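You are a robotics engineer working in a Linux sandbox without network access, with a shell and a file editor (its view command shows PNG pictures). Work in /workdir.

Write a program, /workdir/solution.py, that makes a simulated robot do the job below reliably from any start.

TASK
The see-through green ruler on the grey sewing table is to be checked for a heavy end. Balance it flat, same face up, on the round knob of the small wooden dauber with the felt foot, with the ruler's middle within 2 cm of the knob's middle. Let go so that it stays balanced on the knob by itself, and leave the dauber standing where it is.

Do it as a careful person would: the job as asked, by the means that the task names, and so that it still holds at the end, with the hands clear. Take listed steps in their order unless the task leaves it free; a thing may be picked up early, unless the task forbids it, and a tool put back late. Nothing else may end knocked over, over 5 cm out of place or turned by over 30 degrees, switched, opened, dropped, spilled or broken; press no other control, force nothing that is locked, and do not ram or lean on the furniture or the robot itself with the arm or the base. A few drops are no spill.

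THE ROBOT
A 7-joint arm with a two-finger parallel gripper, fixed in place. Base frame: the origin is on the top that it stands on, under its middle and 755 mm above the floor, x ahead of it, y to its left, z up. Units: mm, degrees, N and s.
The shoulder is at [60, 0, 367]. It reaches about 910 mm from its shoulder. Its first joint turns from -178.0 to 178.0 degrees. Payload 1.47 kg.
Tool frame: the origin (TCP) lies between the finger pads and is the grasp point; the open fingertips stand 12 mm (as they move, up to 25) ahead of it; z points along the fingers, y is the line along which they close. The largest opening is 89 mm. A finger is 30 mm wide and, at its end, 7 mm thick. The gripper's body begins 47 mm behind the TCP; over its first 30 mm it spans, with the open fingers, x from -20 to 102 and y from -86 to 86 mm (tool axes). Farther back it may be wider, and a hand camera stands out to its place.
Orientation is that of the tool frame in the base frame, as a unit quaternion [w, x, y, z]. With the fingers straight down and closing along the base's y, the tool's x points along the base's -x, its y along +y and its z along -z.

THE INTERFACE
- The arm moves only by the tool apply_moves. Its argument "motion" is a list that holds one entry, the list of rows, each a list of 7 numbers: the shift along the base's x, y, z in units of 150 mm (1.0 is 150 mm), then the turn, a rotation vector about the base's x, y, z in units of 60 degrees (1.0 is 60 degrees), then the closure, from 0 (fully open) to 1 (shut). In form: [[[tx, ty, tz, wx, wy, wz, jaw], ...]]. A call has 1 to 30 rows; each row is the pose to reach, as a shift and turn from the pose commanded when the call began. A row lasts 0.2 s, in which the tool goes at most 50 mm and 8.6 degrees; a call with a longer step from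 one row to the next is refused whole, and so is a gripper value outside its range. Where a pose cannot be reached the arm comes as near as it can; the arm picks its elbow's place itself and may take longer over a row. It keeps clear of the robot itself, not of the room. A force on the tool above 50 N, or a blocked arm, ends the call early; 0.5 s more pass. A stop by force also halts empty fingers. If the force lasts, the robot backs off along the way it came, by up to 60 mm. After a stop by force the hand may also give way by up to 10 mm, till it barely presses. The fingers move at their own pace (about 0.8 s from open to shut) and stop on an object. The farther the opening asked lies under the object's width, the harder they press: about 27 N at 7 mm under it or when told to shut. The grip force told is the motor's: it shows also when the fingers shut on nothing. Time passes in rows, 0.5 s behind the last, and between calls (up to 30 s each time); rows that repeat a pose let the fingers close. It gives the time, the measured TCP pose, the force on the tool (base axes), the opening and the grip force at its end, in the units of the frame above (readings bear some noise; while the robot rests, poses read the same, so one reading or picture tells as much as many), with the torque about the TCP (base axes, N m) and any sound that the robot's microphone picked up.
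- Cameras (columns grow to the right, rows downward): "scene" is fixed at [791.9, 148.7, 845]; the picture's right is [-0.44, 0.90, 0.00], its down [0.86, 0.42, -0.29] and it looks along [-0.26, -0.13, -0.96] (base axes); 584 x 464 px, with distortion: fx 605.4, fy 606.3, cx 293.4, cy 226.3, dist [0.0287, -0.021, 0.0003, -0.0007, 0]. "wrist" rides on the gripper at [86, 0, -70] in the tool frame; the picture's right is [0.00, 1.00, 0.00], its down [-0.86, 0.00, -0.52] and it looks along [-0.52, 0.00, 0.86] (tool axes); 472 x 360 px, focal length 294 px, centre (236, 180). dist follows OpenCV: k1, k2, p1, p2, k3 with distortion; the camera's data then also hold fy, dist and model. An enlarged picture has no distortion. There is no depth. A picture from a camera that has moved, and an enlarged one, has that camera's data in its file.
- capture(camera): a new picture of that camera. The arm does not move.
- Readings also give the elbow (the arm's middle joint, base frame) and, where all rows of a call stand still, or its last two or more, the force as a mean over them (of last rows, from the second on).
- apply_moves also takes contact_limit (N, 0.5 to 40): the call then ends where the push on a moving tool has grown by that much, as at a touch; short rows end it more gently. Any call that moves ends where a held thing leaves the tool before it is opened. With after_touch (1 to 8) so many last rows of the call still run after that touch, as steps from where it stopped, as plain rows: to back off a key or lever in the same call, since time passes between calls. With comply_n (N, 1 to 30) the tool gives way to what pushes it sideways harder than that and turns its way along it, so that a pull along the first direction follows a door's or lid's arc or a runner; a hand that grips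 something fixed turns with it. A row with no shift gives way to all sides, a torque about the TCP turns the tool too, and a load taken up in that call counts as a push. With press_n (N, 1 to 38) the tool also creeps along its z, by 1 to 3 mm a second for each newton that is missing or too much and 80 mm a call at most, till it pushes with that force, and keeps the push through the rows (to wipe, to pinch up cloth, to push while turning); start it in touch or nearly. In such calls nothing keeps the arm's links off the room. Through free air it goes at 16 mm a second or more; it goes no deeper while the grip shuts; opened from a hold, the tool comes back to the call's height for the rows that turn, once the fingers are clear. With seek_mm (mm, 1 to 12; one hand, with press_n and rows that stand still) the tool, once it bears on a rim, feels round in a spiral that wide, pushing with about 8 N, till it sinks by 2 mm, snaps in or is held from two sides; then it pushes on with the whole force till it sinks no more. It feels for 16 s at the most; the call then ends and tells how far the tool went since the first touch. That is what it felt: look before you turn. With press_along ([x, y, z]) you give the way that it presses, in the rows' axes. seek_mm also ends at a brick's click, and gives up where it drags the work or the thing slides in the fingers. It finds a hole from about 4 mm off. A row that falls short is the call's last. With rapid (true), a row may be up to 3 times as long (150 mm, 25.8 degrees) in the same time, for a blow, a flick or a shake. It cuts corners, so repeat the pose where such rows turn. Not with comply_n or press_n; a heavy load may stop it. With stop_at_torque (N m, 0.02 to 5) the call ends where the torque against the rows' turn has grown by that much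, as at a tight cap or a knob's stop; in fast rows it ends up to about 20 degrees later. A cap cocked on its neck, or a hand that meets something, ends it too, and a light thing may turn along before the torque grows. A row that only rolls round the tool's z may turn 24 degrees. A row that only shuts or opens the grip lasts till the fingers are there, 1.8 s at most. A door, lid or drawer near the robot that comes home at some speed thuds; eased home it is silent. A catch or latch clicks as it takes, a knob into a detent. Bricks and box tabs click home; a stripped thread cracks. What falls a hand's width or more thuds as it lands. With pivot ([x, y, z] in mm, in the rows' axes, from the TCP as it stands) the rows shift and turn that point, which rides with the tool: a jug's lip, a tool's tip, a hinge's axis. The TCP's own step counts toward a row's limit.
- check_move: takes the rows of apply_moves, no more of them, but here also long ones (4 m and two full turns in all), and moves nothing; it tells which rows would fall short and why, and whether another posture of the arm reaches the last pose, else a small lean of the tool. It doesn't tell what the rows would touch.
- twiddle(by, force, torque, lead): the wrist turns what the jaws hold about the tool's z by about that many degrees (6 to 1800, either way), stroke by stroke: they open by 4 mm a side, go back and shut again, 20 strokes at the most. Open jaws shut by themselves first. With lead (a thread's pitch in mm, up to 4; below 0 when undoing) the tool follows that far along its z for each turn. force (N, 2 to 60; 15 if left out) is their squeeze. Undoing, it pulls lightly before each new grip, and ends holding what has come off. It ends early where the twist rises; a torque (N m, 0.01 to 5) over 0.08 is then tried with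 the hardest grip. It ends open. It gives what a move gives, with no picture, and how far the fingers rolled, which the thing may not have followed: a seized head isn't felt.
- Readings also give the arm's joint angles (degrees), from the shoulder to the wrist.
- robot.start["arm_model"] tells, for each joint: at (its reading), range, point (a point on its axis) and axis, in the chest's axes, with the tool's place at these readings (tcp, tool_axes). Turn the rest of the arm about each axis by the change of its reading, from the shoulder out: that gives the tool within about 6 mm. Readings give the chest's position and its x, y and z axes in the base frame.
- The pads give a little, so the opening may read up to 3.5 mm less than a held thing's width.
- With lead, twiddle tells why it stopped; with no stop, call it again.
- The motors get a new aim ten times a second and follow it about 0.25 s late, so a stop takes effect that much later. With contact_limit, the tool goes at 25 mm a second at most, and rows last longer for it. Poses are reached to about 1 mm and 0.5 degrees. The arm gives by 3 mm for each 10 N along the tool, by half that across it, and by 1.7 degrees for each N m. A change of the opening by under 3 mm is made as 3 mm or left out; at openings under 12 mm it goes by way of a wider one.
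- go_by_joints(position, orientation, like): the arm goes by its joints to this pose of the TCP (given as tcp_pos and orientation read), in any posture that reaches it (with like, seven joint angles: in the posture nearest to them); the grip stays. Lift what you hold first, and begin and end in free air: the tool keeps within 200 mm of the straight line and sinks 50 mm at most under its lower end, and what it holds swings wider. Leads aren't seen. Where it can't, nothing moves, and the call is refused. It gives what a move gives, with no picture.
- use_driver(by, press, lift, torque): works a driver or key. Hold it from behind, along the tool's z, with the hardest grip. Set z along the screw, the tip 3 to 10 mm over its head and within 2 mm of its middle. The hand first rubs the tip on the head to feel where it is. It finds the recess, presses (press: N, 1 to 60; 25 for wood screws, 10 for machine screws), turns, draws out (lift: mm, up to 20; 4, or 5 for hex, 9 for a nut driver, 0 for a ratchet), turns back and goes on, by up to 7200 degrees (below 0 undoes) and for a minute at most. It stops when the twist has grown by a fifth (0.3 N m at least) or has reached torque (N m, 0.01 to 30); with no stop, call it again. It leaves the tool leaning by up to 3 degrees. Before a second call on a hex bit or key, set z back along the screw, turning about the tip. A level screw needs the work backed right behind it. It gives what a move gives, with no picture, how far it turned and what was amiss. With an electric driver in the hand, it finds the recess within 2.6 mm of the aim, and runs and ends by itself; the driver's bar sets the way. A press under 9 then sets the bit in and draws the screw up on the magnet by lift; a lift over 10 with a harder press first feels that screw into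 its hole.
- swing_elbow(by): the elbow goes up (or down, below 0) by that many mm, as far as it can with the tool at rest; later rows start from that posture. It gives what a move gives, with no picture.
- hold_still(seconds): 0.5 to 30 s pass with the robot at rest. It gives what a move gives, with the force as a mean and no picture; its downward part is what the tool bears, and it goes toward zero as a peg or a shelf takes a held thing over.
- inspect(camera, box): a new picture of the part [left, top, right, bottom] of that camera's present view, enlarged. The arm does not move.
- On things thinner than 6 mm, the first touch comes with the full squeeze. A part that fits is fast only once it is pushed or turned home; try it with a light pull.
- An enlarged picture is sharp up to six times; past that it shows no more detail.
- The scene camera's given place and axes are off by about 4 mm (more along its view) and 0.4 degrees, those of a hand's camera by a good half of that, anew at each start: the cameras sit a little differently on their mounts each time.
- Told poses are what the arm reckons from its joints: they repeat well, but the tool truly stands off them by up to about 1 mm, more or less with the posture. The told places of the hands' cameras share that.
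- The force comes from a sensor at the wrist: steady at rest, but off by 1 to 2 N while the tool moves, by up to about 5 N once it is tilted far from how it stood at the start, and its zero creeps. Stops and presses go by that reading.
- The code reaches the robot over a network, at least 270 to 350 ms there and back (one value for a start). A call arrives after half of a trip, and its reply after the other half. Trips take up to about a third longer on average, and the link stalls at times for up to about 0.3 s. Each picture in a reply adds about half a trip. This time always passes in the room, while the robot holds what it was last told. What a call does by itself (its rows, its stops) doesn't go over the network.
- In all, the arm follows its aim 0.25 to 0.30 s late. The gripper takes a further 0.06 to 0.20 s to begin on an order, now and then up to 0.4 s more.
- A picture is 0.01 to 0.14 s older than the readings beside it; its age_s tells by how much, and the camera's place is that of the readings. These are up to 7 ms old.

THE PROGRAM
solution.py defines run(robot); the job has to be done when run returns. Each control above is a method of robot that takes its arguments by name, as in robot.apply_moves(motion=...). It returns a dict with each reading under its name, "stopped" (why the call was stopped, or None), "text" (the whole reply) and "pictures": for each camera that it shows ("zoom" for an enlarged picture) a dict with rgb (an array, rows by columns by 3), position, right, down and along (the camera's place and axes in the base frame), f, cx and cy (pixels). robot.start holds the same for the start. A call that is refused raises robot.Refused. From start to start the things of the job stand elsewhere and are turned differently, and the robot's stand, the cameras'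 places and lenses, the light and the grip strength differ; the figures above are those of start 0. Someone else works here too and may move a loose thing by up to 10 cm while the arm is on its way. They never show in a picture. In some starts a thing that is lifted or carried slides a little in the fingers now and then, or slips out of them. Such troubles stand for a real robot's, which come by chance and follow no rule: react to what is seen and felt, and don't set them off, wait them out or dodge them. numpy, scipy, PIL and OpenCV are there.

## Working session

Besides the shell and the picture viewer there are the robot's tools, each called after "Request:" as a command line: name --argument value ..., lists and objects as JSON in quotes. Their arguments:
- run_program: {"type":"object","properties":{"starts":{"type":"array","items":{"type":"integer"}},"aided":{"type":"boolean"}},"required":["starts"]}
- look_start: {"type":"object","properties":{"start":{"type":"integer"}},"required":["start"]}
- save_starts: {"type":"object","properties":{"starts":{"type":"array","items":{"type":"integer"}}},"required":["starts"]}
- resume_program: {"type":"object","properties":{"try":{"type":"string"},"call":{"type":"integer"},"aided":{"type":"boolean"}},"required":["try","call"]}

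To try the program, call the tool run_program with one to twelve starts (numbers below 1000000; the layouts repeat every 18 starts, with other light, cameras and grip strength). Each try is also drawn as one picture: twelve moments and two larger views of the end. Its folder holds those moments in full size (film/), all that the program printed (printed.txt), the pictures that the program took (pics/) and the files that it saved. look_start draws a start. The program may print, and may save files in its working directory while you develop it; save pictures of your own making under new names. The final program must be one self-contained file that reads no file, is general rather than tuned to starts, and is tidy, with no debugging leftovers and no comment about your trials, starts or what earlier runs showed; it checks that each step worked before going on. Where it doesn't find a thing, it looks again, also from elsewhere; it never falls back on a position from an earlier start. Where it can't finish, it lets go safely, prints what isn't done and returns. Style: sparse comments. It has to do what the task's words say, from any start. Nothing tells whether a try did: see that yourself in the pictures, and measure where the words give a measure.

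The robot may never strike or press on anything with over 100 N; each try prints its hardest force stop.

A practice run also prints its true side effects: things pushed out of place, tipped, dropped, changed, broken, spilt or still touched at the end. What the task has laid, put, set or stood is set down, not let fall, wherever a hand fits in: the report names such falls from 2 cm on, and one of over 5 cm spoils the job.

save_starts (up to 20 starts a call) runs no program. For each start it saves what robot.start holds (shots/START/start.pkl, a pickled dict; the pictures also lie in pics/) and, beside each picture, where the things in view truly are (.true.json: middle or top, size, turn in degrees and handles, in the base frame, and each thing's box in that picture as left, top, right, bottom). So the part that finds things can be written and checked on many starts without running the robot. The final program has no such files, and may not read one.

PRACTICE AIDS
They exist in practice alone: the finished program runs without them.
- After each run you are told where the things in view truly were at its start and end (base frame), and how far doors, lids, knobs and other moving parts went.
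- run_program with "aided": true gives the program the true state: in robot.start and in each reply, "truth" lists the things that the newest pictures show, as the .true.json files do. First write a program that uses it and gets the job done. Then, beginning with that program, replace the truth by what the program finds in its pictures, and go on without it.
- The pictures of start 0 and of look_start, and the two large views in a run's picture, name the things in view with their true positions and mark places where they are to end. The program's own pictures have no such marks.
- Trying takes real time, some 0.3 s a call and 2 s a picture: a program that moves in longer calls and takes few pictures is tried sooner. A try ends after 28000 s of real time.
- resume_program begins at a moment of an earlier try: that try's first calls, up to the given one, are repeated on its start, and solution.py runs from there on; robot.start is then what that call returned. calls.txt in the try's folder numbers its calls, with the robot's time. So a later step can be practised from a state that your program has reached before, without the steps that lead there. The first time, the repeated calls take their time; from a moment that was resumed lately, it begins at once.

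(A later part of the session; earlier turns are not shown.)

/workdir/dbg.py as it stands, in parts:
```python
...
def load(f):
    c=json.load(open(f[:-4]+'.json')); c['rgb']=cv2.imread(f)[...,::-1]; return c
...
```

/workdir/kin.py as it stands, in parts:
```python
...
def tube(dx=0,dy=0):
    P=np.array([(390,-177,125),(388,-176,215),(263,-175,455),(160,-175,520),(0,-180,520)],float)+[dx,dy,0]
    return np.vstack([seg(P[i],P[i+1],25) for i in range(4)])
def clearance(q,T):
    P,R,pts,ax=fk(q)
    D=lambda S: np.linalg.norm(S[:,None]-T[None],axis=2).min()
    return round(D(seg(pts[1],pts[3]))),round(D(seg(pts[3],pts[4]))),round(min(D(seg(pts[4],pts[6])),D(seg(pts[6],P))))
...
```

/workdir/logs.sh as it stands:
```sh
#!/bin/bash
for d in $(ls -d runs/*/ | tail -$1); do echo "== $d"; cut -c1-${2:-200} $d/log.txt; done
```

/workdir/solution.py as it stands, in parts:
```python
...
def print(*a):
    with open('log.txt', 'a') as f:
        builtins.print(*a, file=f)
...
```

```bash
cd /workdir && cat > src.py <<'E'
"""Balance the green ruler on the knob of the wooden dauber. Units: mm, degrees, N."""
from collections import namedtuple

import cv2
import numpy as np
from scipy.ndimage import map_coordinates
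from scipy.optimize import least_squares
from scipy.spatial.transform import Rotation
from scipy.stats import theilslopes

LENGTH, WIDTH, THICK = 200.0, 50.0, 4.0
KNOB, FOOT = 62.0, 22.0
DAUBER = [(11, 22), (20, 22), (21, 8.5), (36, 8.5), (50, 15), (56, 14), (62, 9.5)]  # height, radius

TIP = np.array([-15.0, 0.0, 23.0])  # lowest corner of the leaning fingers, tool frame
LEAN = 25.0
OPEN, NEAR, GRIP = 0.0, 0.27, 0.56
HOVER, CARRY, GAP = 115.0, 15.0, 6.0
ELBOW = np.array([300.0, 200.0, 500.0])  # to the left, away from the quilting frame's handles
UP = np.array([0.0, 0.0, 1.0])
def log(*a):  #D
    with open('log.txt', 'a') as f:  #D
        print(*[np.round(x, 1) if isinstance(x, (np.ndarray, float, list)) else x for x in a], file=f)  #D


class Trouble(Exception):
    """A step did not work and may be tried again."""


class Stuck(Exception):
    """The job cannot be finished."""


def unit(heading):
    return np.array([np.cos(np.radians(heading)), np.sin(np.radians(heading)), 0.0])


def turn(order, *angles):
    return Rotation.from_euler(order, np.squeeze(angles), degrees=True).as_matrix()


def tool(heading, lean=LEAN):
    """Tool axes with the camera's side towards the heading and the fingers leaning that way."""
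    return turn('ZY', heading + 180, lean + 180)


def apart(a, b):
    return np.linalg.norm((a - b)[:2])


def at_height(point, z):
    return np.array([point[0], point[1], z])


class Ruler(namedtuple('Ruler', 'centre axes')):
    """The ruler's pose; x runs along it and z is its upper normal."""

    @property
    def heading(self):
        return np.degrees(np.arctan2(self.axes[1, 0], self.axes[0, 0])) % 180

    @property
    def tilt(self):
        return np.degrees(np.arccos(min(1.0, self.axes[2, 2])))

    def gap_to(self, point):
        local = (point - self.centre) @ turn('z', self.heading)
        return np.linalg.norm(np.maximum(abs(local[:2]) - (LENGTH / 2, WIDTH / 2), 0))


class Lane(namedtuple('Lane', 'edge heading room')):
    """The free strip of table along its near edge."""

    def inset(self, points):
        return (points - self.edge) @ unit(self.heading - 90)

    def station(self, point):
        return (point - self.edge) @ unit(self.heading)

    def point(self, station):
        inset = np.clip(self.room - WIDTH / 2 - 21, 35, 55)
        return self.edge + station * unit(self.heading) + inset * unit(self.heading - 90)


class View:
    """A picture with its camera and its white-balanced colour maps."""

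    def __init__(self, picture):
        self.eye = np.array(picture['position'], float)
        self.axes = np.array([picture[k] for k in ('right', 'down', 'along')], float)
        self.lens = np.array([[picture['f'], 0, picture['cx'] - 0.5],
                              [0, picture.get('fy', picture['f']), picture['cy'] - 0.5],
                              [0, 0, 1]])
        self.dist = np.array(picture.get('dist', np.zeros(5)), float)
        rgb = cv2.GaussianBlur(np.asarray(picture['rgb'], np.float32), (0, 0), 0.8) + 4
        self.light = rgb.mean(axis=2)
        red, yellow = np.log(rgb[..., 0] / rgb[..., 1]), np.log(rgb[..., 1] / rgb[..., 2])
        pale = (abs(red) < 0.18) & (abs(yellow) < 0.14) & (self.light > 70) & (self.light < 235)
        count, bins, _ = np.histogram2d(red[pale], yellow[pale], 40, [[-0.2, 0.2]] * 2)
        i, j = np.unravel_index(cv2.GaussianBlur(count, (0, 0), 1.5).argmax(), count.shape)
        self.red, self.yellow = red - bins[i] - 0.005, yellow - bins[j] - 0.005
        self.tint = rgb[..., 1] * (1 - np.exp(-self.yellow))
        lit = self.light > 45
        self.green = lit & (self.yellow > 0.3) & (self.red < 0.05)
        self.wood = lit & (abs(self.yellow - 0.35) < 0.12) & (abs(self.red - 0.25) < 0.12)
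        self.grey = (abs(self.yellow) < 0.09) & (abs(self.red) < 0.08)
        self.grey &= self.light > 0.5 * np.median(self.light[pale] if pale.any() else 255)

    def pixels(self, points):
        local = (np.reshape(points, (-1, 3)) - self.eye) @ self.axes.T
        local = np.clip(local / np.maximum(local[:, 2:], 1.0), -1.5, 1.5)
        local[:, 2] = 1
        uv = cv2.projectPoints(local, np.zeros(3), np.zeros(3), self.lens, self.dist)[0]
        return uv.reshape(np.shape(points)[:-1] + (2,))

    def rays(self, uv):
        flat = cv2.undistortPoints(np.array(uv, float).reshape(-1, 1, 2), self.lens, self.dist)
        return np.c_[flat[:, 0], np.ones(len(flat))] @ self.axes

    def on_level(self, uv, z):
        rays = self.rays(uv)
        return self.eye + rays * (z - self.eye[2]) / np.minimum(rays[:, 2:], -0.05)

    def bare(self, points):
        """Which of these points show the table or the ruler on it."""
        mask = (self.grey | self.green).astype(np.uint8)
        mask = cv2.morphologyEx(mask, cv2.MORPH_CLOSE, np.ones((5, 5), np.uint8))
        return sample(mask, self.pixels(points)) > 0.5


def sample(image, uv):
    return map_coordinates(image, [uv[..., 1], uv[..., 0]], output=float, order=1, cval=np.nan)


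def blobs(mask, least):
    mask = cv2.morphologyEx(mask.astype(np.uint8), cv2.MORPH_OPEN, np.ones((3, 3), np.uint8))
    mask = cv2.morphologyEx(mask, cv2.MORPH_CLOSE, np.ones((5, 5), np.uint8))
    found = cv2.findContours(mask, cv2.RETR_EXTERNAL, cv2.CHAIN_APPROX_NONE)[0]
    found = sorted(found, key=cv2.contourArea, reverse=True)
    return [c[:, 0] for c in found if cv2.contourArea(c) > least]


def ruler_outline():
    """Points and outward normals: 20 on each long side, then 10 on each end."""
    along, across = np.linspace(-95, 95, 20), np.linspace(-20, 20, 10)
    sides = [(x, s * WIDTH / 2, 0, 0, s, 0) for s in (1, -1) for x in along]
    ends = [(s * LENGTH / 2, y, 0, s, 0, 0) for s in (1, -1) for y in across]
    return np.hsplit(np.array(sides + ends), 2)


def face_pixels(view, ruler):
    x, y = np.mgrid[-94:95, -21:22]
    return view.pixels(ruler.centre + np.dstack([x, y, np.full(x.shape, THICK / 2)]) @ ruler.axes.T)


def green_edges(view, uv, outward, span):
    """Where the green ends along each probe; gives the pixels and which probes found one."""
    probes = uv[:, None] + np.arange(-span, span, 0.5)[:, None] * outward[:, None]
    yellow, tint, light = (sample(m, probes) for m in (view.yellow, view.tint, view.light))
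    glare = (yellow > 0.1) & (light > 150)
    border = ((yellow > 0.3) | glare)[:, :-6] & (light[:, 6:] > 50)
    border &= yellow[:, :-6] - yellow[:, 6:] > 0.06
    drop = np.where(border, tint[:, :-6] - tint[:, 6:], 0)
    found = drop.max(axis=1) > 12
    drop = drop[found]
    weight = np.maximum(drop - 0.7 * drop.max(axis=1, keepdims=True), 0)
    weight *= abs(np.arange(drop.shape[1]) - drop.argmax(axis=1)[:, None]) < 5
    weight /= weight.sum(axis=1, keepdims=True)
    return (probes[found, 3:-3] * weight[..., None]).sum(axis=1), found


def fit_ruler(view, guess):
    """Pull the ruler's outline onto the colour edges; gives the pose and which points fit."""
    points, normals = ruler_outline()
    pixel = np.linalg.norm(guess.centre - view.eye) / view.lens[0, 0]
    level_weight = 0.3 if pixel < 1.1 else 3.0

    def pose(x):
        return Ruler(guess.centre + x[:3], guess.axes @ turn('ZYX', *x[3:]))

    def misfit(x, rays, use):
        ruler = pose(x)
        eye, local = (view.eye - ruler.centre) @ ruler.axes, rays @ ruler.axes
        slope = local / local[:, 2:]
        off = ((eye - eye[2] * slope - points[use]) * normals[use]).sum(axis=1)
        off -= THICK / 2 * abs((slope * normals[use]).sum(axis=1))
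        return np.r_[off / pixel, 0.02 * x[:3], level_weight * x[4:]]

    x = np.zeros(6)
    for span in (max(14 / pixel, 8), 8, 5):
        centre, axes = pose(x)
        uv = view.pixels(centre + points @ axes.T)
        outward = view.pixels(centre + (points + normals) @ axes.T) - uv
        outward /= np.linalg.norm(outward, axis=1, keepdims=True) + 1e-9
        edges, use = green_edges(view, uv, outward, span)
        if use.sum() < 15:
            return guess, np.zeros_like(use)
        fit = least_squares(misfit, x, args=(view.rays(edges), use), loss='soft_l1', f_scale=0.7)
        x = fit.x
    use[use] = abs(fit.fun[:len(edges)]) < 2.0
    return pose(x), use


def ruler_guesses(view):
    level = view.eye[2] - 300
    for blob in blobs(view.green, 400)[:2]:
        flat = view.on_level(blob, level)[:, :2].astype(np.float32)
        middle, (long, wide), angle = cv2.minAreaRect(flat)
        if long < wide:
            long, wide, angle = wide, long, angle + 90
        for scale in (WIDTH / wide, min(1.2 * WIDTH / wide, LENGTH / long)):
            centre = view.eye + (np.r_[middle, level] - view.eye) * scale
            hidden = (LENGTH - long * scale) / 2
            for shift in (0,) if abs(hidden) < 8 else (-hidden, hidden):
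                yield Ruler(centre + shift * unit(angle), turn('z', angle))


def find_ruler(view, expected=None):
    """The ruler's pose, if both long sides and at least one end are seen."""
    best, best_score = None, 0
    for guess in ([expected] if expected else []) + list(ruler_guesses(view)):
        ruler, fits = fit_ruler(view, guess)
        sides, ends = fits[:40].reshape(2, -1).sum(axis=1), fits[40:].reshape(2, -1).sum(axis=1)
        face = face_pixels(view, ruler)
        lit = sample(view.light, face) > 50
        if sides.min() < 6 or ends.max() < 5 or not lit.any():
            continue
        filled = (sample(view.tint, face)[lit] > 15).mean()
        if filled > 0.85 and fits.sum() * filled ** 4 > best_score:
            best, best_score = ruler, fits.sum() * filled ** 4
            find_ruler.info = (sides, ends, round(float(filled), 2))  #D
    return best


def shows_print(view, ruler):
    light = np.nan_to_num(sample(view.light, face_pixels(view, ruler))).astype(np.float32)
    ground = cv2.morphologyEx(light, cv2.MORPH_CLOSE, np.ones((5, 5), np.uint8))
    seen = ground > 50
    log('      print', ((light < 0.8 * ground) & seen).sum() / seen.sum() * 1000)  #D
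    return ((light < 0.8 * ground) & seen).sum() > 0.005 * seen.sum()


def dauber_shape(view, foot):
    ring = np.array([unit(a) for a in range(0, 360, 12)])
    rings = [view.pixels(foot + height * UP + radius * ring) for height, radius in DAUBER]
    shape = np.zeros(view.light.shape, np.uint8)
    for pair in zip(rings, rings[1:]):
        hull = cv2.convexHull(np.round(np.vstack(pair) * 16).astype(np.int32))
        cv2.fillConvexPoly(shape, hull, 1, shift=4)
    return shape


def fit_dauber(view, foot):
    """Slide the dauber's silhouette onto the wood colour; gives its foot and the overlap."""
    shown = ~view.green & (view.light > 45)

    def overlap(place):
        shape = dauber_shape(view, place)
        inside, near = shape > 0, cv2.dilate(shape, np.ones((9, 9), np.uint8)) > 0
        union = ((inside & shown) | (near & view.wood)).sum()
        return (inside & view.wood).sum() / max(union, 0.6 * inside.sum(), 1)

    score = overlap(foot)
    for step in (8, 4, 2, 1, 0.5):
        for _ in range(6):
            places = [foot + step * unit(a) for a in (0, 90, 180, 270)]
            scores = [overlap(place) for place in places]
            if max(scores) <= score:
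                break
            foot, score = places[np.argmax(scores)], max(scores)
    return foot, score


def find_dauber(view, table):
    """The middle of the dauber's foot: wood of its shape that stands upright on bare table."""
    best, best_score = None, 0.68
    for blob in blobs(view.wood, 150)[:12]:
        flat = view.on_level(blob, table + KNOB / 2)[:, :2].astype(np.float32)
        middle, size, _ = cv2.minAreaRect(flat)
        foot = np.r_[middle, table]
        around = view.bare([foot + r * unit(a) for a in range(0, 360, 10) for r in (40, 55)])
        if min(size) < 25 or max(size) > 110 or around.mean() < 0.35:
            continue
        foot, score = fit_dauber(view, foot)
        if score > best_score:
            best, best_score = foot, score
            find_dauber.info = round(float(score), 2)  #D
    return best


def find_lane(view, dauber):
    """The table's near edge beside the dauber, and how much of the table is free along it."""
    y, x = np.mgrid[-240:80:2, -260:20:2]
    bare = view.bare(dauber + np.dstack([x, y, 0 * x])).astype(np.uint8)
    bare = cv2.morphologyEx(bare, cv2.MORPH_OPEN, np.ones((9, 9), np.uint8))
    rows = bare.any(axis=1) & (bare[:, 0] == 0)
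    if rows.sum() < 40:
        return None
    along, across = y[rows, 0], x[0, bare[rows].argmax(axis=1)]
    slope, offset = theilslopes(across, along, method='joint')[:2]
    if np.median(abs(across - offset - slope * along)) > 4:
        return None
    lane = Lane(dauber + (offset, 0, 0), 90 - np.degrees(np.arctan(slope)), 0)
    for room in range(20, 110, 2):
        line = np.outer(np.arange(-200, 60, 2), unit(lane.heading)) + room * unit(lane.heading - 90)
        if (~view.bare(lane.edge + line)).sum() > 5:
            break
    return lane._replace(room=room)


class Arm:
    """Moves the fingers' tip corner, and keeps the newest readings."""

    def __init__(self, robot):
        self.robot, self.state, self.jaw = robot, robot.start, OPEN
        self.model = robot.start['arm_model']
        self.chest = np.array(robot.start['chest position'], float)

    @property
    def axes(self):
        return Rotation.from_quat(np.roll(self.state['orientation'], -1)).as_matrix()

    @property
    def tip(self):
        return self.state['tcp_pos'] + self.axes @ TIP

    @property
    def holding(self):
        return self.jaw > NEAR and abs(self.state['gripper_width'] - WIDTH) < 4

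    def forward(self, angles):
        spin, shift, joints = np.eye(3), self.chest, []
        for angle, at, point, axis in zip(angles, *(self.model[k] for k in ('at', 'point', 'axis'))):
            joints.append(spin @ point + shift)
            spin = spin @ cv2.Rodrigues(np.radians(angle - at) * np.array(axis, float))[0]
            shift = joints[-1] - spin @ point
        return spin @ self.model['tcp'] + shift, spin @ np.transpose(self.model['tool_axes']), joints

    def posture(self, tip, axes):
        """Joint angles with the elbow to the left, and the mm to spare in reach and at the elbow."""
        def misfit(angles):
            tcp, spin, joints = self.forward(angles)
            twist = Rotation.from_matrix(spin @ axes.T).as_rotvec()
            return np.r_[tcp + axes @ TIP - tip, 300 * twist, 0.02 * (joints[3] - ELBOW)]

        heading = np.degrees(np.arctan2(-axes[0, 1], axes[1, 1])) % 360 - 180
        low, high = np.transpose(self.model['range'])
        first = np.clip([25, 75, -50, 70, 70, 55, -45 + heading], low + 6, high - 6)
        first[6] = np.clip(-45 - np.degrees(np.arctan2(-axes[0, 1], axes[1, 1])), low[6] + 6, high[6] - 6)
        fit = least_squares(misfit, first, bounds=(low + 5, high - 5))
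        joints = self.forward(fit.x)[2]
        reach = 633 - np.linalg.norm(joints[4] - joints[1]) - 5 * np.linalg.norm(fit.fun[:6])
        return fit.x, min(reach, (joints[3][1] - 25) / 2)

    def spare(self, tip, axes):
        return self.posture(tip, axes)[1]

    def swing(self, tip, axes):
        angles = self.posture(tip, axes)[0]
        quat = np.roll(Rotation.from_matrix(axes).as_quat(), 1)
        self.state = self.robot.go_by_joints(position=(tip - axes @ TIP).tolist(),
                                             orientation=quat.tolist(), like=angles.tolist())
        self.note('swing', tip)  #D
        if np.linalg.norm(self.tip - tip) > 10:
            raise Trouble('the arm did not get where it was sent')

    def move(self, tip=None, axes=None, jaw=None, step=35.0, rest=0, **options):
        """Go in a straight line; tells whether the move ran to its end."""
        tip = self.tip if tip is None else tip
        axes = self.axes if axes is None else axes
        self.jaw = self.jaw if jaw is None else jaw
        while True:
            shift = tip - axes @ TIP - self.state['tcp_pos']
            spin = Rotation.from_matrix(axes @ self.axes.T).as_rotvec(degrees=True)
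            count = int(max(np.linalg.norm(shift), 5 * np.linalg.norm(spin)) / step) + 1
            shares = np.minimum(np.arange(1, count + rest + 1) / count, 1)[:30]
            rows = [np.r_[s * shift / 150, s * spin / 60, self.jaw].tolist() for s in shares]
            self.state = self.robot.apply_moves(motion=[rows], **options)
            self.note('move', tip)  #D
            if self.state['stopped'] or shares[-1] == 1:
                return not self.state['stopped']

    def reach(self, tip, axes=None, **options):
        if not self.move(tip, axes, **options) or np.linalg.norm(self.tip - tip) > 8:
            raise Trouble('the arm did not get where it was sent')

    def feel_down(self, lowest, limit):
        """Sink until something is touched; tells whether anything was."""
        return not self.move(at_height(self.tip, lowest), step=1.0, contact_limit=limit)

    def look(self, camera='wrist'):
        self.state = self.robot.capture(camera=camera)
        return View(self.state['pictures'][camera])
    def note(self, tag, tip):  #D
        s = self.state  #D
        log('  ', tag, s['t'], tip, 'err', self.tip - tip, 'F', s['wrist_force'], 'w', s['gripper_width'], 'el', np.round(s['elbow']), 'q', np.round(s['joint angles']), str(s['stopped'])[:50] if s['stopped'] else '', s.get('sound') or '')  #D


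class Job:
    def __init__(self, robot):
        self.robot, self.arm = robot, Arm(robot)
        self.table = self.dauber = self.lane = self.heading = self.printed = None
        self.touched = None
        self.missed = False

    def run(self):
        ruler = self.get_bearings()
        for _ in range(24):
            try:
                ruler = self.locate(ruler)
                if ruler.centre[2] > self.table + KNOB - 8 and ruler.tilt < 5:
                    return self.finish(ruler)
                self.advance(ruler)
            except (Trouble, self.robot.Refused) as trouble:
                log('TROUBLE', str(trouble)[:200])  #D
                self.let_go()
            ruler = self.latest
        raise Stuck('the ruler would not stay in the fingers or on the knob')

    def advance(self, ruler):
        if self.missed or not self.can_grip(ruler) or not self.fingers_fit(ruler):
            self.slide(ruler)
        elif self.face != self.printed:
            self.turn_over(ruler)
        else:
            self.pick(ruler)
            self.carry()
            self.place()

    def get_bearings(self):
        """Find the ruler, the dauber and the lane between them."""
        arm = self.arm
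        scene = View(self.robot.start['pictures']['scene'])
        self.leave_start()
        ruler = find_ruler(scene) or self.search()
        self.table = ruler.centre[2] - THICK / 2
        dauber = find_dauber(scene, self.table)
        spots = [] if dauber is None else [dauber - (80, 100, 0), dauber - (110, 60, 0)]
        for spot in spots + [np.array([620.0, y, 0]) for y in (200, 0)]:
            arm.swing(at_height(spot, self.table + 200), tool(80))
            view = arm.look()
            self.dauber = find_dauber(view, self.table)
            self.lane = None if self.dauber is None else find_lane(view, self.dauber)
            if self.lane:
                self.survey = view
                log('survey', self.dauber, find_dauber.info, self.lane, 'ruler', ruler.centre)  #D
                return ruler
        raise Stuck('the dauber was not found')

    def leave_start(self):
        """Rise above the quilting frame's handles and come out over the table on the left."""
        arm = self.arm
        x, y, _ = arm.tip
        for way in ((x + 15, y), (max(x + 15, 575), y), (575, max(y, 100))):
            if np.linalg.norm(np.r_[way, 357] - arm.tip) > 5:
                arm.move(np.r_[way, 357], jaw=OPEN)

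    def search(self):
        """Look for the ruler with the scene camera and from high along the table."""
        for y in (100, 250, -50, -200):
            self.arm.swing(np.array([640.0, y, 250]), tool(0))
            for camera in ('wrist', 'scene'):
                ruler = find_ruler(self.arm.look(camera))
                if ruler and (self.table is None or abs(ruler.centre[2] - self.table - 30) < 60):
                    return ruler
        raise Stuck('the ruler is not to be seen on the table')

    def locate(self, ruler):
        """Look at the ruler from straight above, following it if it is not where it was."""
        for _ in range(5):
            tip, axes = self.grip_pose(ruler) if self.can_grip(ruler) else self.slide_pose(ruler)
            self.arm.swing(tip + HOVER * UP, axes)
            self.view = self.arm.look()
            seen = find_ruler(self.view, ruler)
            log('locate', *((seen.centre, seen.heading, seen.tilt, *find_ruler.info) if seen else ['none']))  #D
            if seen and apart(seen.centre, ruler.centre) < 40:
                self.latest, self.face = seen, shows_print(self.view, seen)
                if self.printed is None:
                    self.printed = self.face
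                    self.settle(seen.centre[2] - THICK / 2)
                return seen
            ruler = seen or self.search()
        raise Stuck('the ruler cannot be seen clearly')

    def settle(self, table):
        """With the table's height known, fix the lane and the heading for the last stretch."""
        self.table = table
        self.dauber = fit_dauber(self.survey, at_height(self.dauber, table))[0]
        self.lane = find_lane(self.survey, self.dauber) or self.lane
        for self.heading in self.lane.heading - np.arange(0, 70, 10):
            if self.arm.spare(self.dauber + (KNOB + GAP) * UP, tool(self.heading)) > 0:
                log('settled', table, self.dauber, self.lane, self.heading)  #D
                return
        raise Stuck('the dauber is out of reach')

    def beside_dauber(self):
        return self.dauber - 45 * unit(self.heading) + 66 * unit(self.heading + 90)

    def grip_pose(self, ruler):
        return ruler.centre, tool(ruler.heading)

    def can_grip(self, ruler):
        ahead, aside, _ = (self.dauber - ruler.centre) @ turn('z', ruler.heading)
        if ruler.tilt > 4 or not (np.hypot(ahead, aside) > 110 or (ahead > 15 and aside < -57)):
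            return False
        entry = self.lane.point(self.lane.station(ruler.centre))
        return (abs(ruler.heading - self.lane.heading) < 45
                and self.arm.spare(*self.grip_pose(ruler)) > 0
                and self.arm.spare(entry, tool(self.lane.heading)) > -5)

    def fingers_fit(self, ruler):
        x, y = np.mgrid[0:28:4, 31:44:3].reshape(2, -1)
        spots = np.c_[np.r_[x, x], np.r_[y, -y], np.zeros(2 * len(x))] @ ruler.axes.T + ruler.centre
        free = self.view.bare(spots) | (self.lane.inset(spots) < 6)
        log('      fingers', free.mean() * 100)  #D
        return free.mean() > 0.9

    def slide_pose(self, ruler):
        """Both fingertips on the ruler's face, as near the robot's left as they need to be."""
        poses = []
        for lead, skew, lean in ((0, 0, LEAN), (45, 0, LEAN), (50, -18, LEAN), (50, -18, 35)):
            along = ruler.axes[:, 0] * np.sign(ruler.axes[:, 0] @ unit(ruler.heading))
            if ruler.tilt > 4:
                lead = -50 * np.sign(along[2])
            tip = ruler.centre + lead * along + 5 * unit(ruler.heading + 90) + THICK / 2 * UP
            axes = tool(ruler.heading - 90 + skew, lean)
            poses.append((self.arm.spare(tip, axes), tip, axes))
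            if poses[-1][0] > 22:
                break
        spare, tip, axes = max(poses, key=lambda pose: pose[0])
        if spare < -14:
            raise Stuck('the ruler lies out of reach')
        return tip, axes

    def come_down(self, ruler, tip, axes):
        """Bring the fingers just over the ruler and see that it still lies there."""
        arm = self.arm
        if np.linalg.norm(arm.axes - axes) > 0.3:
            arm.swing(tip + HOVER * UP, axes)
        arm.reach(tip + 50 * UP, axes, jaw=NEAR)
        arm.reach(tip + 12 * UP, axes, step=20, rest=1)

    def slide(self, ruler):
        """Draw the ruler, under light pressure, to where it can be gripped."""
        arm, lane = self.arm, self.lane
        station = lane.station(ruler.centre)
        if station > -130:
            goal = Ruler(self.beside_dauber() + 4 * unit(self.heading + 90), turn('z', self.heading))
        else:
            station = min(station, -200)
            while station < -200 and arm.spare(lane.point(station), tool(lane.heading)) < 12:
                station += 15
            goal = Ruler(lane.point(station), turn('z', lane.heading))
        swing = goal.heading - ruler.heading
        for share in np.linspace(0, 1, 20):
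            passing = Ruler(ruler.centre + share * (goal.centre - ruler.centre),
                            turn('z', share * swing) @ ruler.axes)
            if passing.gap_to(self.dauber) < min(FOOT, ruler.gap_to(self.dauber)) - 8:
                raise Stuck('the ruler lies behind the dauber')
        tip, axes = self.slide_pose(ruler)
        log('SLIDE to', goal.centre, goal.heading)  #D
        self.come_down(ruler, tip, axes)
        view = arm.look()
        if (sample(view.tint, face_pixels(view, ruler)) < 15)[sample(view.light, face_pixels(view, ruler)) > 60].mean() > 0.15:
            raise Trouble('the ruler has moved')
        if not arm.feel_down(tip[2] - 12, 2):
            raise Trouble('the ruler was not felt')
        end = goal.centre + turn('z', swing) @ (tip - ruler.centre)
        arm.move(at_height(end, arm.tip[2]), turn('z', swing) @ axes, step=10, rest=1,
                 press_n=6, press_along=[0, 0, -1])
        self.latest, self.missed = goal._replace(centre=at_height(goal.centre, self.table + THICK / 2)), False
        arm.reach(arm.tip + 70 * UP, jaw=OPEN)

    def pick(self, ruler):
        arm = self.arm
        log('PICK')  #D
        self.come_down(ruler, *self.grip_pose(ruler))
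        seen = find_ruler(arm.look(), ruler)
        log('low', *((seen.centre, seen.heading, seen.tilt, *find_ruler.info) if seen else ['none']))  #D
        if not seen or apart(seen.centre, ruler.centre) > 8 or abs(seen.heading - ruler.heading) > 5:
            self.latest = seen or ruler
            raise Trouble('the ruler has moved')
        self.table = seen.centre[2] - THICK / 2
        arm.reach(seen.centre + 4 * UP, tool(seen.heading), step=10)
        if not arm.feel_down(self.table - 12, 2):
            raise Trouble('the table was not felt')
        arm.move(arm.tip + 2.2 * UP, rest=1)
        arm.move(jaw=GRIP, rest=3)
        self.touched = arm.tip[2]
        self.missed = not arm.holding
        self.bring(arm.tip + CARRY * UP, arm.axes)
        self.in_hand()

    def bring(self, tip, axes, step=20.0):
        """Move with the ruler and check that it is still there."""
        arm = self.arm
        ran = arm.holding and arm.move(tip, axes, step=step)
        heading = np.degrees(np.arctan2(-arm.axes[0, 1], arm.axes[1, 1]))
        self.latest = Ruler(at_height(arm.tip, self.table + THICK / 2), turn('z', heading))
        if not ran or not arm.holding:
            raise Trouble('the ruler left the fingers')

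    def in_hand(self):
        """See how the ruler sits in the fingers."""
        arm = self.arm
        self.view = arm.look()
        centre = arm.tip + (self.table + THICK / 2 - self.touched) * UP
        ruler = find_ruler(self.view, Ruler(centre, self.latest.axes))
        log('in hand', *((ruler.centre - centre, ruler.heading, ruler.tilt, *find_ruler.info) if ruler else ['none']))  #D
        if not arm.holding or not ruler or np.linalg.norm(ruler.centre - centre) > 12 or ruler.tilt > 8:
            raise Trouble('the ruler sits badly in the fingers')
        return ruler

    def carry(self):
        """Take the ruler along the free strip, low over the table, to the dauber's near side."""
        arm, lane = self.arm, self.lane
        height = self.touched + (CARRY if lane.room > WIDTH + 25 else KNOB + 20)
        start, end = lane.station(arm.tip), lane.station(self.beside_dauber())
        if height > arm.tip[2] + 5:
            self.bring(at_height(arm.tip, height), arm.axes)
        if start < end - 30:
            for station in (start, end):
                self.bring(at_height(lane.point(station), height), tool(lane.heading))
        self.bring(at_height(self.beside_dauber(), height), tool(self.heading))
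        self.in_hand()

    def level_over(self, ruler, centre):
        """The tool's pose that has the held ruler level with its middle at this point."""
        arm = self.arm
        spin = Rotation.align_vectors([UP], [ruler.axes[:, 2]])[0].as_matrix()
        tip = centre + spin @ (arm.tip - ruler.centre)
        return at_height(tip, max(tip[2], self.touched + KNOB + GAP - 2)), spin @ arm.axes

    def place(self):
        arm = self.arm
        self.bring(at_height(arm.tip, self.touched + KNOB + GAP), tool(self.heading))
        ruler = self.in_hand()
        dauber, score = fit_dauber(self.view, at_height(self.dauber, self.table))
        log('PLACE', dauber, score * 100)  #D
        if score < 0.7:
            raise Trouble('the dauber is not where it was')
        self.dauber = dauber
        over = dauber + (KNOB + GAP + THICK / 2) * UP
        # Coming in sideways, a ruler that drops cannot shoot off the knob lengthwise.
        tip, axes = self.level_over(ruler, over)
        self.bring(tip + 54 * unit(self.heading + 90), axes)
        self.bring(tip, axes)
        ruler = self.in_hand()
        if apart(ruler.centre, over) > 2 or ruler.tilt > 2:
            self.bring(*self.level_over(ruler, over), step=5)
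        for _ in range(3):
            felt = arm.feel_down(self.touched + KNOB - 4, 1.5)
            ruler = self.in_hand()
            if ruler.centre[2] < over[2] - GAP + 2.5:
                break
        log('set', felt, ruler.centre - over + GAP * UP, arm.tip[2] - self.touched)  #D
        if not felt or apart(ruler.centre, over) > 6:
            raise Trouble('the ruler does not rest on the knob')
        arm.move(jaw=NEAR, rest=4)
        arm.move(jaw=OPEN, rest=2)
        self.latest = ruler
        arm.reach(arm.tip + 70 * UP, step=20)

    def turn_over(self, ruler):
        raise Stuck('the ruler lies on its other face')

    def finish(self, ruler):
        self.robot.hold_still(seconds=2)
        still = find_ruler(self.arm.look(), ruler)
        if not still or np.linalg.norm(still.centre - ruler.centre) > 3:
            raise Trouble('the ruler did not stay on the knob')
        if apart(still.centre, self.dauber) > 20 or self.face != self.printed:
            raise Stuck('the ruler lies on the knob, but off its middle or on its other face')
        print(f'Done: the ruler balances on the knob, {apart(still.centre, self.dauber):.0f} mm off its middle.')

    def let_go(self):
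        """Set down whatever is held, beside the dauber if over it, and lift the open hand."""
        arm = self.arm
        if arm.holding:
            if apart(arm.tip, self.dauber) < 70 and arm.tip[2] > self.touched + KNOB - 8:
                arm.move(at_height(arm.tip, self.touched + KNOB + GAP))
                arm.move(at_height(self.dauber + 60 * unit(self.heading + 90), arm.tip[2]), step=20)
                arm.move(at_height(self.beside_dauber(), arm.tip[2]), step=20)
            arm.move(at_height(arm.tip, self.touched + 8), step=15)
            arm.move(at_height(arm.tip, self.touched + 0.5), step=2)
            arm.move(jaw=NEAR, rest=3)
        if self.table is not None and arm.tip[2] < self.table + 90:
            arm.move(at_height(arm.tip, self.table + 100), jaw=max(arm.jaw, NEAR))
        arm.move(jaw=OPEN)


def run(robot):
    job = Job(robot)
    try:
        job.run()
    except (Stuck, Trouble, robot.Refused) as reason:
        job.let_go()
        print(f'Not done: the ruler is not balanced on the dauber as asked; {reason}.')
E
cat > build.py <<'E'
import sys,re
src=open(sys.argv[2] if len(sys.argv)>2 else 'src.py').read()
if len(sys.argv)>1 and sys.argv[1]=='final':
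    src=''.join(l for l in src.splitlines(True) if not l.rstrip().endswith('#D'))
open('solution.py','w').write(src)
compile(src,'solution.py','exec')
E
python3 - <<'E'
s=open('/workdir/src.py').read()
s=s.replace("""        heading = np.degrees(np.arctan2(-axes[0, 1], axes[1, 1])) % 360 - 180
        low, high = np.transpose(self.model['range'])
        first = np.clip([25, 75, -50, 70, 70, 55, -45 + heading], low + 6, high - 6)
        first[6] = np.clip(-45 - np.degrees(np.arctan2(-axes[0, 1], axes[1, 1])), low[6] + 6, high[6] - 6)
""","""        low, high = np.transpose(self.model['range'])
        first = np.clip([25, 75, -50, 70, 70, 55, -45 - heading_of(axes)], low + 6, high - 6)
""")
s=s.replace("""def apart(a, b):""","""def heading_of(tool_axes):
    return np.degrees(np.arctan2(tool_axes[0, 1], -tool_axes[1, 1]))


def apart(a, b):""")
s=s.replace("""        heading = np.degrees(np.arctan2(-arm.axes[0, 1], arm.axes[1, 1]))
        self.latest = Ruler(at_height(arm.tip, self.table + THICK / 2), turn('z', heading))
""","""        self.latest = Ruler(at_height(arm.tip, self.table + THICK / 2), turn('z', heading_of(arm.axes)))
""")
open('/workdir/src.py','w').write(s)
E
python3 build.py dev && python3 - <<'E'
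import sys; sys.path.insert(0,'/workdir')
from solution import *
import pickle,kin,time
for h in (0,60,-40,120): print(heading_of(tool(h)), np.allclose(tool(h),kin.tool(h,25)))
class R: start=pickle.load(open('/workdir/shots/32/start.pkl','rb'))
a=Arm(R); t=time.time()
for p,h in (((730,250,33),90),((780,250,33),60),((780,250,33),70),((680,-95,-33),82),((702,-60,-33),90),((702,-30,-33),90),((652,-90,-33),90),((680,-190,-31),-8),((650,150,165),80),((700,150,165),80),((640,-200,250),0),((640,250,250),0)):
    q,s=a.posture(np.array(p,float),tool(h)); print(p,h,q.round(),round(s,1),kin.clearance(q,kin.tube(50)))
print(time.time()-t)
E
```

```text
-7.016709298534876e-15 True
59.999999999999986 True
-40.000000000000014 True
120.00000000000001 True
(730, 250, 33) 90 [  32.   75.  -37.   55.   69.   65. -105.] 8.5 (236, 304, 414)
(780, 250, 33) 60 [ 30.  77. -33.  50.  65.  50. -74.] 1.3 (236, 300, 425)
(780, 250, 33) 70 [ 26.  81. -31.  41.  62.  57. -80.] -8.6 (236, 281, 422)
(680, -95, -33) 82 [  16.   81.  -55.   72.   88.   78. -136.] 8.2 (214, 152, 188)
(702, -60, -33) 90 [  14.   83.  -53.   62.   84.   79. -135.] 3.8 (207, 169, 222)
(702, -30, -33) 90 [  18.   82.  -52.   65.   84.   77. -134.] 13.1 (223, 188, 231)
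(652, -90, -33) 90 [  19.   79.  -55.   77.   86.   80. -145.] 14.5 (224, 153, 178)
(680, -190, -31) -8 [ 26.  77. -52.  91. 104.  39. -68.] 32.4 (236, 141, 147)
(650, 150, 165) 80 [  58.   61.  -73.   96.   85.   82. -115.] 85.8 (236, 328, 343)
(700, 150, 165) 80 [  48.   64.  -68.   82.   84.   82. -110.] 67.0 (236, 324, 366)
(640, -200, 250) 0 [ 43.  67. -92. 106.  90.  75. -67.] 59.5 (236, 183, 198)
(640, 250, 250) 0 [ 82.  42. -67. 105.  44.  39.  -1.] 88.9 (236, 383, 451)
2.7657172679901123
```

```bash
cd /workdir && python3 - <<'E'
s=open('src.py').read()
a=s.index("    def slide_pose"); b=s.index("    def come_down")
s=s[:a]+'''    def slide_pose(self, ruler):
        """Both fingertips on the ruler's face; on the robot's right, near its left end."""
        along = ruler.axes[:, 0] * np.sign(ruler.axes[:, 0] @ unit(ruler.heading))
        lead, skew = (50, -18) if ruler.centre[1] < -60 else (0, 0)
        if ruler.tilt > 4:
            lead = -50 * np.sign(along[2])
        tip = ruler.centre + lead * along + 5 * unit(ruler.heading + 90) + THICK / 2 * UP
        for lean, least in ((LEAN, 0), (LEAN + 12, -14)):
            axes = tool(ruler.heading - 90 + skew, lean)
            if self.arm.spare(tip, axes) > least:
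                return tip, axes
        raise Stuck('the ruler lies out of reach')

'''+s[b:]
s=s.replace("bounds=(low + 5, high - 5))","bounds=(low + 5, high - 5), ftol=1e-5)")
s=s.replace("""        self.touched = None
""","""        self.touched = self.latest = self.face = self.view = self.survey = None
""").replace("""        ruler = self.get_bearings()
""","""        ruler = self.latest = self.get_bearings()
""")
open('src.py','w').write(s)
E
python3 build.py dev
```

```text
(no output)
```

Request:
run_program --starts '[0,7]'

```text
start 0: the program crashed; ended at 18 s after 7 calls; force stops 0; side effects: none; picture: runs/013_start0/film.png
truly, at the start (base frame, mm): quilting ruler middle [680.0, -95.0, -33.0], turned -98.0 degrees; felt dauber middle [730.0, 250.0, -4.0], turned -90.0 degrees; power adapter middle [820.0, -90.0, -20.0], turned -80.0 degrees
truly, at the end (base frame, mm): quilting ruler middle [680.0, -95.0, -33.0], turned -98.0 degrees; felt dauber middle [730.0, 250.0, -4.0], turned -90.0 degrees; power adapter middle [820.0, -90.0, -20.0], turned -80.0 degrees; rolled floral fabric middle [900.0, -50.0, -10.0], turned -42.0 degrees; pattern booklet middle [900.0, -80.0, -33.0], turned -82.0 degrees; magnetic pin dish middle [750.0, 160.0, -22.0], turned -90.0 degrees; adapter lead middle [962.0, -242.0, -32.0]
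Traceback (most recent call last):
  File "solution.py", line 692, in run
    job.run()
    ~~~~~~~^^
  File "solution.py", line 415, in run
    self.advance(ruler)
    ~~~~~~~~~~~~^^^^^^^
  File "solution.py", line 428, in advance
    self.pick(ruler)
    ~~~~~~~~~^^^^^^^
  File "solution.py", line 575, in pick
    self.come_down(ruler, *self.grip_pose(ruler))
    ~~~~~~~~~~~~~~^^^^^^^^^^^^^^^^^^^^^^^^^^^^^^^
  File "solution.py", line 536, in come_down
    if np.linalg.norm(arm.axes - axes) > 0.3:
                      ^^^^^^^^
  File "solution.py", line 325, in axes
    return Rotation.from_quat(np.roll(self.state['orientation'], -1)).as_matrix()
                                      ~~~~~~~~~~^^^^^^^^^^^^^^^
KeyError: 'orientation'

start 7: the program crashed; ended at 15 s after 7 calls; force stops 0; side effects: none; picture: runs/013_start7/film.png
truly, at the start (base frame, mm): quilting ruler middle [763.0, -178.0, -33.0], turned -98.0 degrees; felt dauber middle [780.0, 250.0, -4.0], turned -90.0 degrees; magnetic pin dish middle [800.0, 160.0, -22.0], turned -90.0 degrees; quilting frame back left clamp tab middle [293.0, -241.0, 175.0], turned to -0.0 degrees (shut 0.0, open 70.0); quilting frame back left machine clamp middle [293.0, -250.0, 154.0], slid to 0.0 (shut 0.0, open 50.0); power adapter middle [870.0, -90.0, -20.0], turned -80.0 degrees
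truly, at the end (base frame, mm): quilting ruler middle [763.0, -178.0, -33.0], turned -98.0 degrees; felt dauber middle [780.0, 250.0, -4.0], turned -90.0 degrees; power adapter middle [870.0, -90.0, -20.0], turned -80.0 degrees; rolled floral fabric middle [950.0, -50.0, -10.0], turned -42.0 degrees; pattern booklet middle [950.0, -80.0, -33.0], turned -82.0 degrees; adapter lead middle [1013.0, -242.0, -32.0]; magnetic pin dish middle [800.0, 160.0, -22.0], turned -90.0 degrees; thread spool middle [970.0, 200.0, 58.0], turned 25.0 degrees; clip tin middle [960.0, 250.0, 0.0], turned -78.0 degrees
truly, parts that move: quilting frame back left clamp tab turns from 0 (shut) to 70 (open) degrees: -0 at the start, -0 to -0 on the way, -0 at the end; quilting frame back left machine clamp slides from 0 (shut) to 50 (open) mm: 0 at the start, 0 to 0 on the way, 0 at the end
Traceback (most recent call last):
  File "solution.py", line 692, in run
    job.run()
    ~~~~~~~^^
  File "solution.py", line 415, in run
    self.advance(ruler)
    ~~~~~~~~~~~~^^^^^^^
  File "solution.py", line 424, in advance
    self.slide(ruler)
    ~~~~~~~~~~^^^^^^^
  File "solution.py", line 560, in slide
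    self.come_down(ruler, tip, axes)
    ~~~~~~~~~~~~~~^^^^^^^^^^^^^^^^^^
  File "solution.py", line 536, in come_down
    if np.linalg.norm(arm.axes - axes) > 0.3:
                      ^^^^^^^^
  File "solution.py", line 325, in axes
    return Rotation.from_quat(np.roll(self.state['orientation'], -1)).as_matrix()
                                      ~~~~~~~~~~^^^^^^^^^^^^^^^
KeyError: 'orientation'
```

```bash
cd /workdir && python3 - <<'E'
s=open('src.py').read()
s=s.replace("""        self.state = self.robot.capture(camera=camera)
        return View(self.state['pictures'][camera])
""","""        return View(self.robot.capture(camera=camera)['pictures'][camera])
""")
open('src.py','w').write(s)
E
python3 build.py dev; ./logs.sh 2 220
```

```text
== runs/013_start0/
   move 2.8 [ 521.5 -120.9  357. ] err [0.1 0.5 0.2] F [-0.2 -0.5 -0.3] w 88.7 el [ 96. -10. 662.] q [-15.  -3.  -0. 112.   0.  71. 165.]  
   move 4.0 [ 575.  -120.9  357. ] err [ 0.   0.1 -0.3] F [-0.2  0.1  0.1] w 88.7 el [146. -21. 651.] q [-14.   7.   0. 100.  -0.  73. 166.]  
   move 6.7 [575 100 357] err [ 0.4 -0.7  0.5] F [-0.2 -0.5  0.1] w 88.7 el [133. 106. 636.] q [ 79.  22. -79. 100.  22.  77. 175.]  
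   swing 14.1 [648.4 149.8 158.1] err [-0.  -0.1  0.5] F [-0.5 -0.5 -0.2] w 88.7 el [242. 185. 513.] q [  56.   56.  -68.   97.   81.   77. -114.]  
survey [729.3 248.5 -41.9] 0.9 Lane(edge=array([615.28173828, 248.50578308, -41.93569641]), heading=np.float64(90.0), room=82) ruler [677.8 -95.4 -39.9]
   swing 17.6 [677.8 -95.4  75.1] err [-0.6 -0.3 -0.4] F [ 0.  -0.5 -0.7] w 88.7 el [342.  57. 443.] q [  21.   70.  -62.   78.   82.   85. -134.]  
locate [678.9 -96.5 -34.4] 82.0 0.5 [20 20] [10 10] 1.0
      print 24.5
settled -36.4 [727.3 248.  -36.4] Lane(edge=array([615.28173828, 248.00578308, -36.44285489]), heading=np.float64(90.0), room=82) 90.0
      fingers 100.0
PICK
== runs/013_start7/
   move 3.2 [558.3  79.7 357. ] err [-0.7 -0.4 -0.6] F [0.  0.5 0.2] w 88.7 el [131. -31. 655.] q [ -65.    9.   79.  106.  -10.   73. -163.]  
   move 4.3 [575.   79.7 357. ] err [0.9 0.8 1.2] F [ 0.  -0.1 -0.5] w 88.7 el [155. -52. 644.] q [ -56.   16.   74.  101.  -16.   75. -159.]  
   move 5.3 [575 100 357] err [-0.  -1.3 -1.1] F [ 0.2 -0.5 -0.4] w 88.7 el [160. -50. 643.] q [ -53.   17.   73.  101.  -17.   75. -156.]  
   swing 9.8 [706.  152.5 170.2] err [ 0.2 -0.1 -0. ] F [ 0.1  0.3 -0.1] w 88.7 el [282. 157. 487.] q [  45.   61.  -64.   79.   80.   80. -108.]  
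survey [775.9 248.9 -29.8] 0.8 Lane(edge=array([665.91101074, 248.87374878, -29.7553892 ]), heading=np.float64(90.0), room=80) ruler [ 767.4 -176.6  -27.8]
   swing 14.2 [ 769.4 -126.4   89.2] err [ 0.3  0.7 -0.3] F [-0.2  0.3  0.5] w 88.7 el [331. 101. 438.] q [ 29.  70. -54.  79.  68.  37. -15.]  
locate [ 763.4 -176.8  -33. ] 82.4 2.2 [20 20] [10 10] 1.0
      print 9.5
settled -35.0 [777.9 249.9 -35. ] Lane(edge=array([665.91101074, 249.87374878, -35.01301732]), heading=np.float64(90.0), room=80) 60.0
SLIDE to [700.9 -26.8 -35. ] 90.0
```

Request:
run_program --starts '[0,7]'

```text
start 0: the program ran to its end; ended at 62 s after 34 calls; force stops 0; side effects: none; picture: runs/014_start0/film.png
truly, at the start (base frame, mm): quilting ruler middle [680.0, -95.0, -33.0], turned -98.0 degrees; felt dauber middle [730.0, 250.0, -4.0], turned -90.0 degrees; power adapter middle [820.0, -90.0, -20.0], turned -80.0 degrees
truly, at the end (base frame, mm): quilting ruler middle [729.0, 249.0, 29.0], turned -90.0 degrees; felt dauber middle [730.0, 250.0, -4.0], turned -90.0 degrees; magnetic pin dish middle [750.0, 160.0, -22.0], turned -90.0 degrees; clip tin middle [910.0, 250.0, 0.0], turned -78.0 degrees; open tin of leather balm middle [850.0, 500.0, -26.0], turned -90.0 degrees; rolled floral fabric middle [900.0, -50.0, -10.0], turned -42.0 degrees; power adapter middle [820.0, -90.0, -20.0], turned -80.0 degrees; pattern booklet middle [900.0, -80.0, -33.0], turned -82.0 degrees
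Done: the ruler balances on the knob, 3 mm off its middle.

start 7: the program ran to its end; ended at 83 s after 42 calls; force stops 0; side effects: none; picture: runs/014_start7/film.png
truly, at the start (base frame, mm): quilting ruler middle [763.0, -178.0, -33.0], turned -98.0 degrees; felt dauber middle [780.0, 250.0, -4.0], turned -90.0 degrees; magnetic pin dish middle [800.0, 160.0, -22.0], turned -90.0 degrees; quilting frame back left clamp tab middle [293.0, -241.0, 175.0], turned to -0.0 degrees (shut 0.0, open 70.0); quilting frame back left machine clamp middle [293.0, -250.0, 154.0], slid to 0.0 (shut 0.0, open 50.0); power adapter middle [870.0, -90.0, -20.0], turned -80.0 degrees
truly, at the end (base frame, mm): quilting ruler middle [779.0, 250.0, 29.0], turned -120.0 degrees; felt dauber middle [780.0, 250.0, -4.0], turned -90.0 degrees; magnetic pin dish middle [800.0, 160.0, -22.0], turned -90.0 degrees; thread spool middle [970.0, 200.0, 58.0], turned 25.0 degrees; clip tin middle [960.0, 250.0, 0.0], turned -78.0 degrees; open tin of leather balm middle [900.0, 500.0, -26.0], turned -90.0 degrees; quilt clip middle [1085.0, 225.0, -25.0], turned -104.0 degrees; rolled floral fabric middle [950.0, -50.0, -10.0], turned -42.0 degrees; clip box middle [1130.0, 200.0, -5.0], turned -85.0 degrees; power adapter middle [870.0, -90.0, -20.0], turned -80.0 degrees; pattern booklet middle [950.0, -80.0, -33.0], turned -82.0 degrees
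truly, parts that move: quilting frame back left clamp tab turns from 0 (shut) to 70 (open) degrees: -0 at the start, -0 to -0 on the way, -0 at the end; quilting frame back left machine clamp slides from 0 (shut) to 50 (open) mm: 0 at the start, 0 to 0 on the way, 0 at the end
Done: the ruler balances on the knob, 1 mm off its middle.
```

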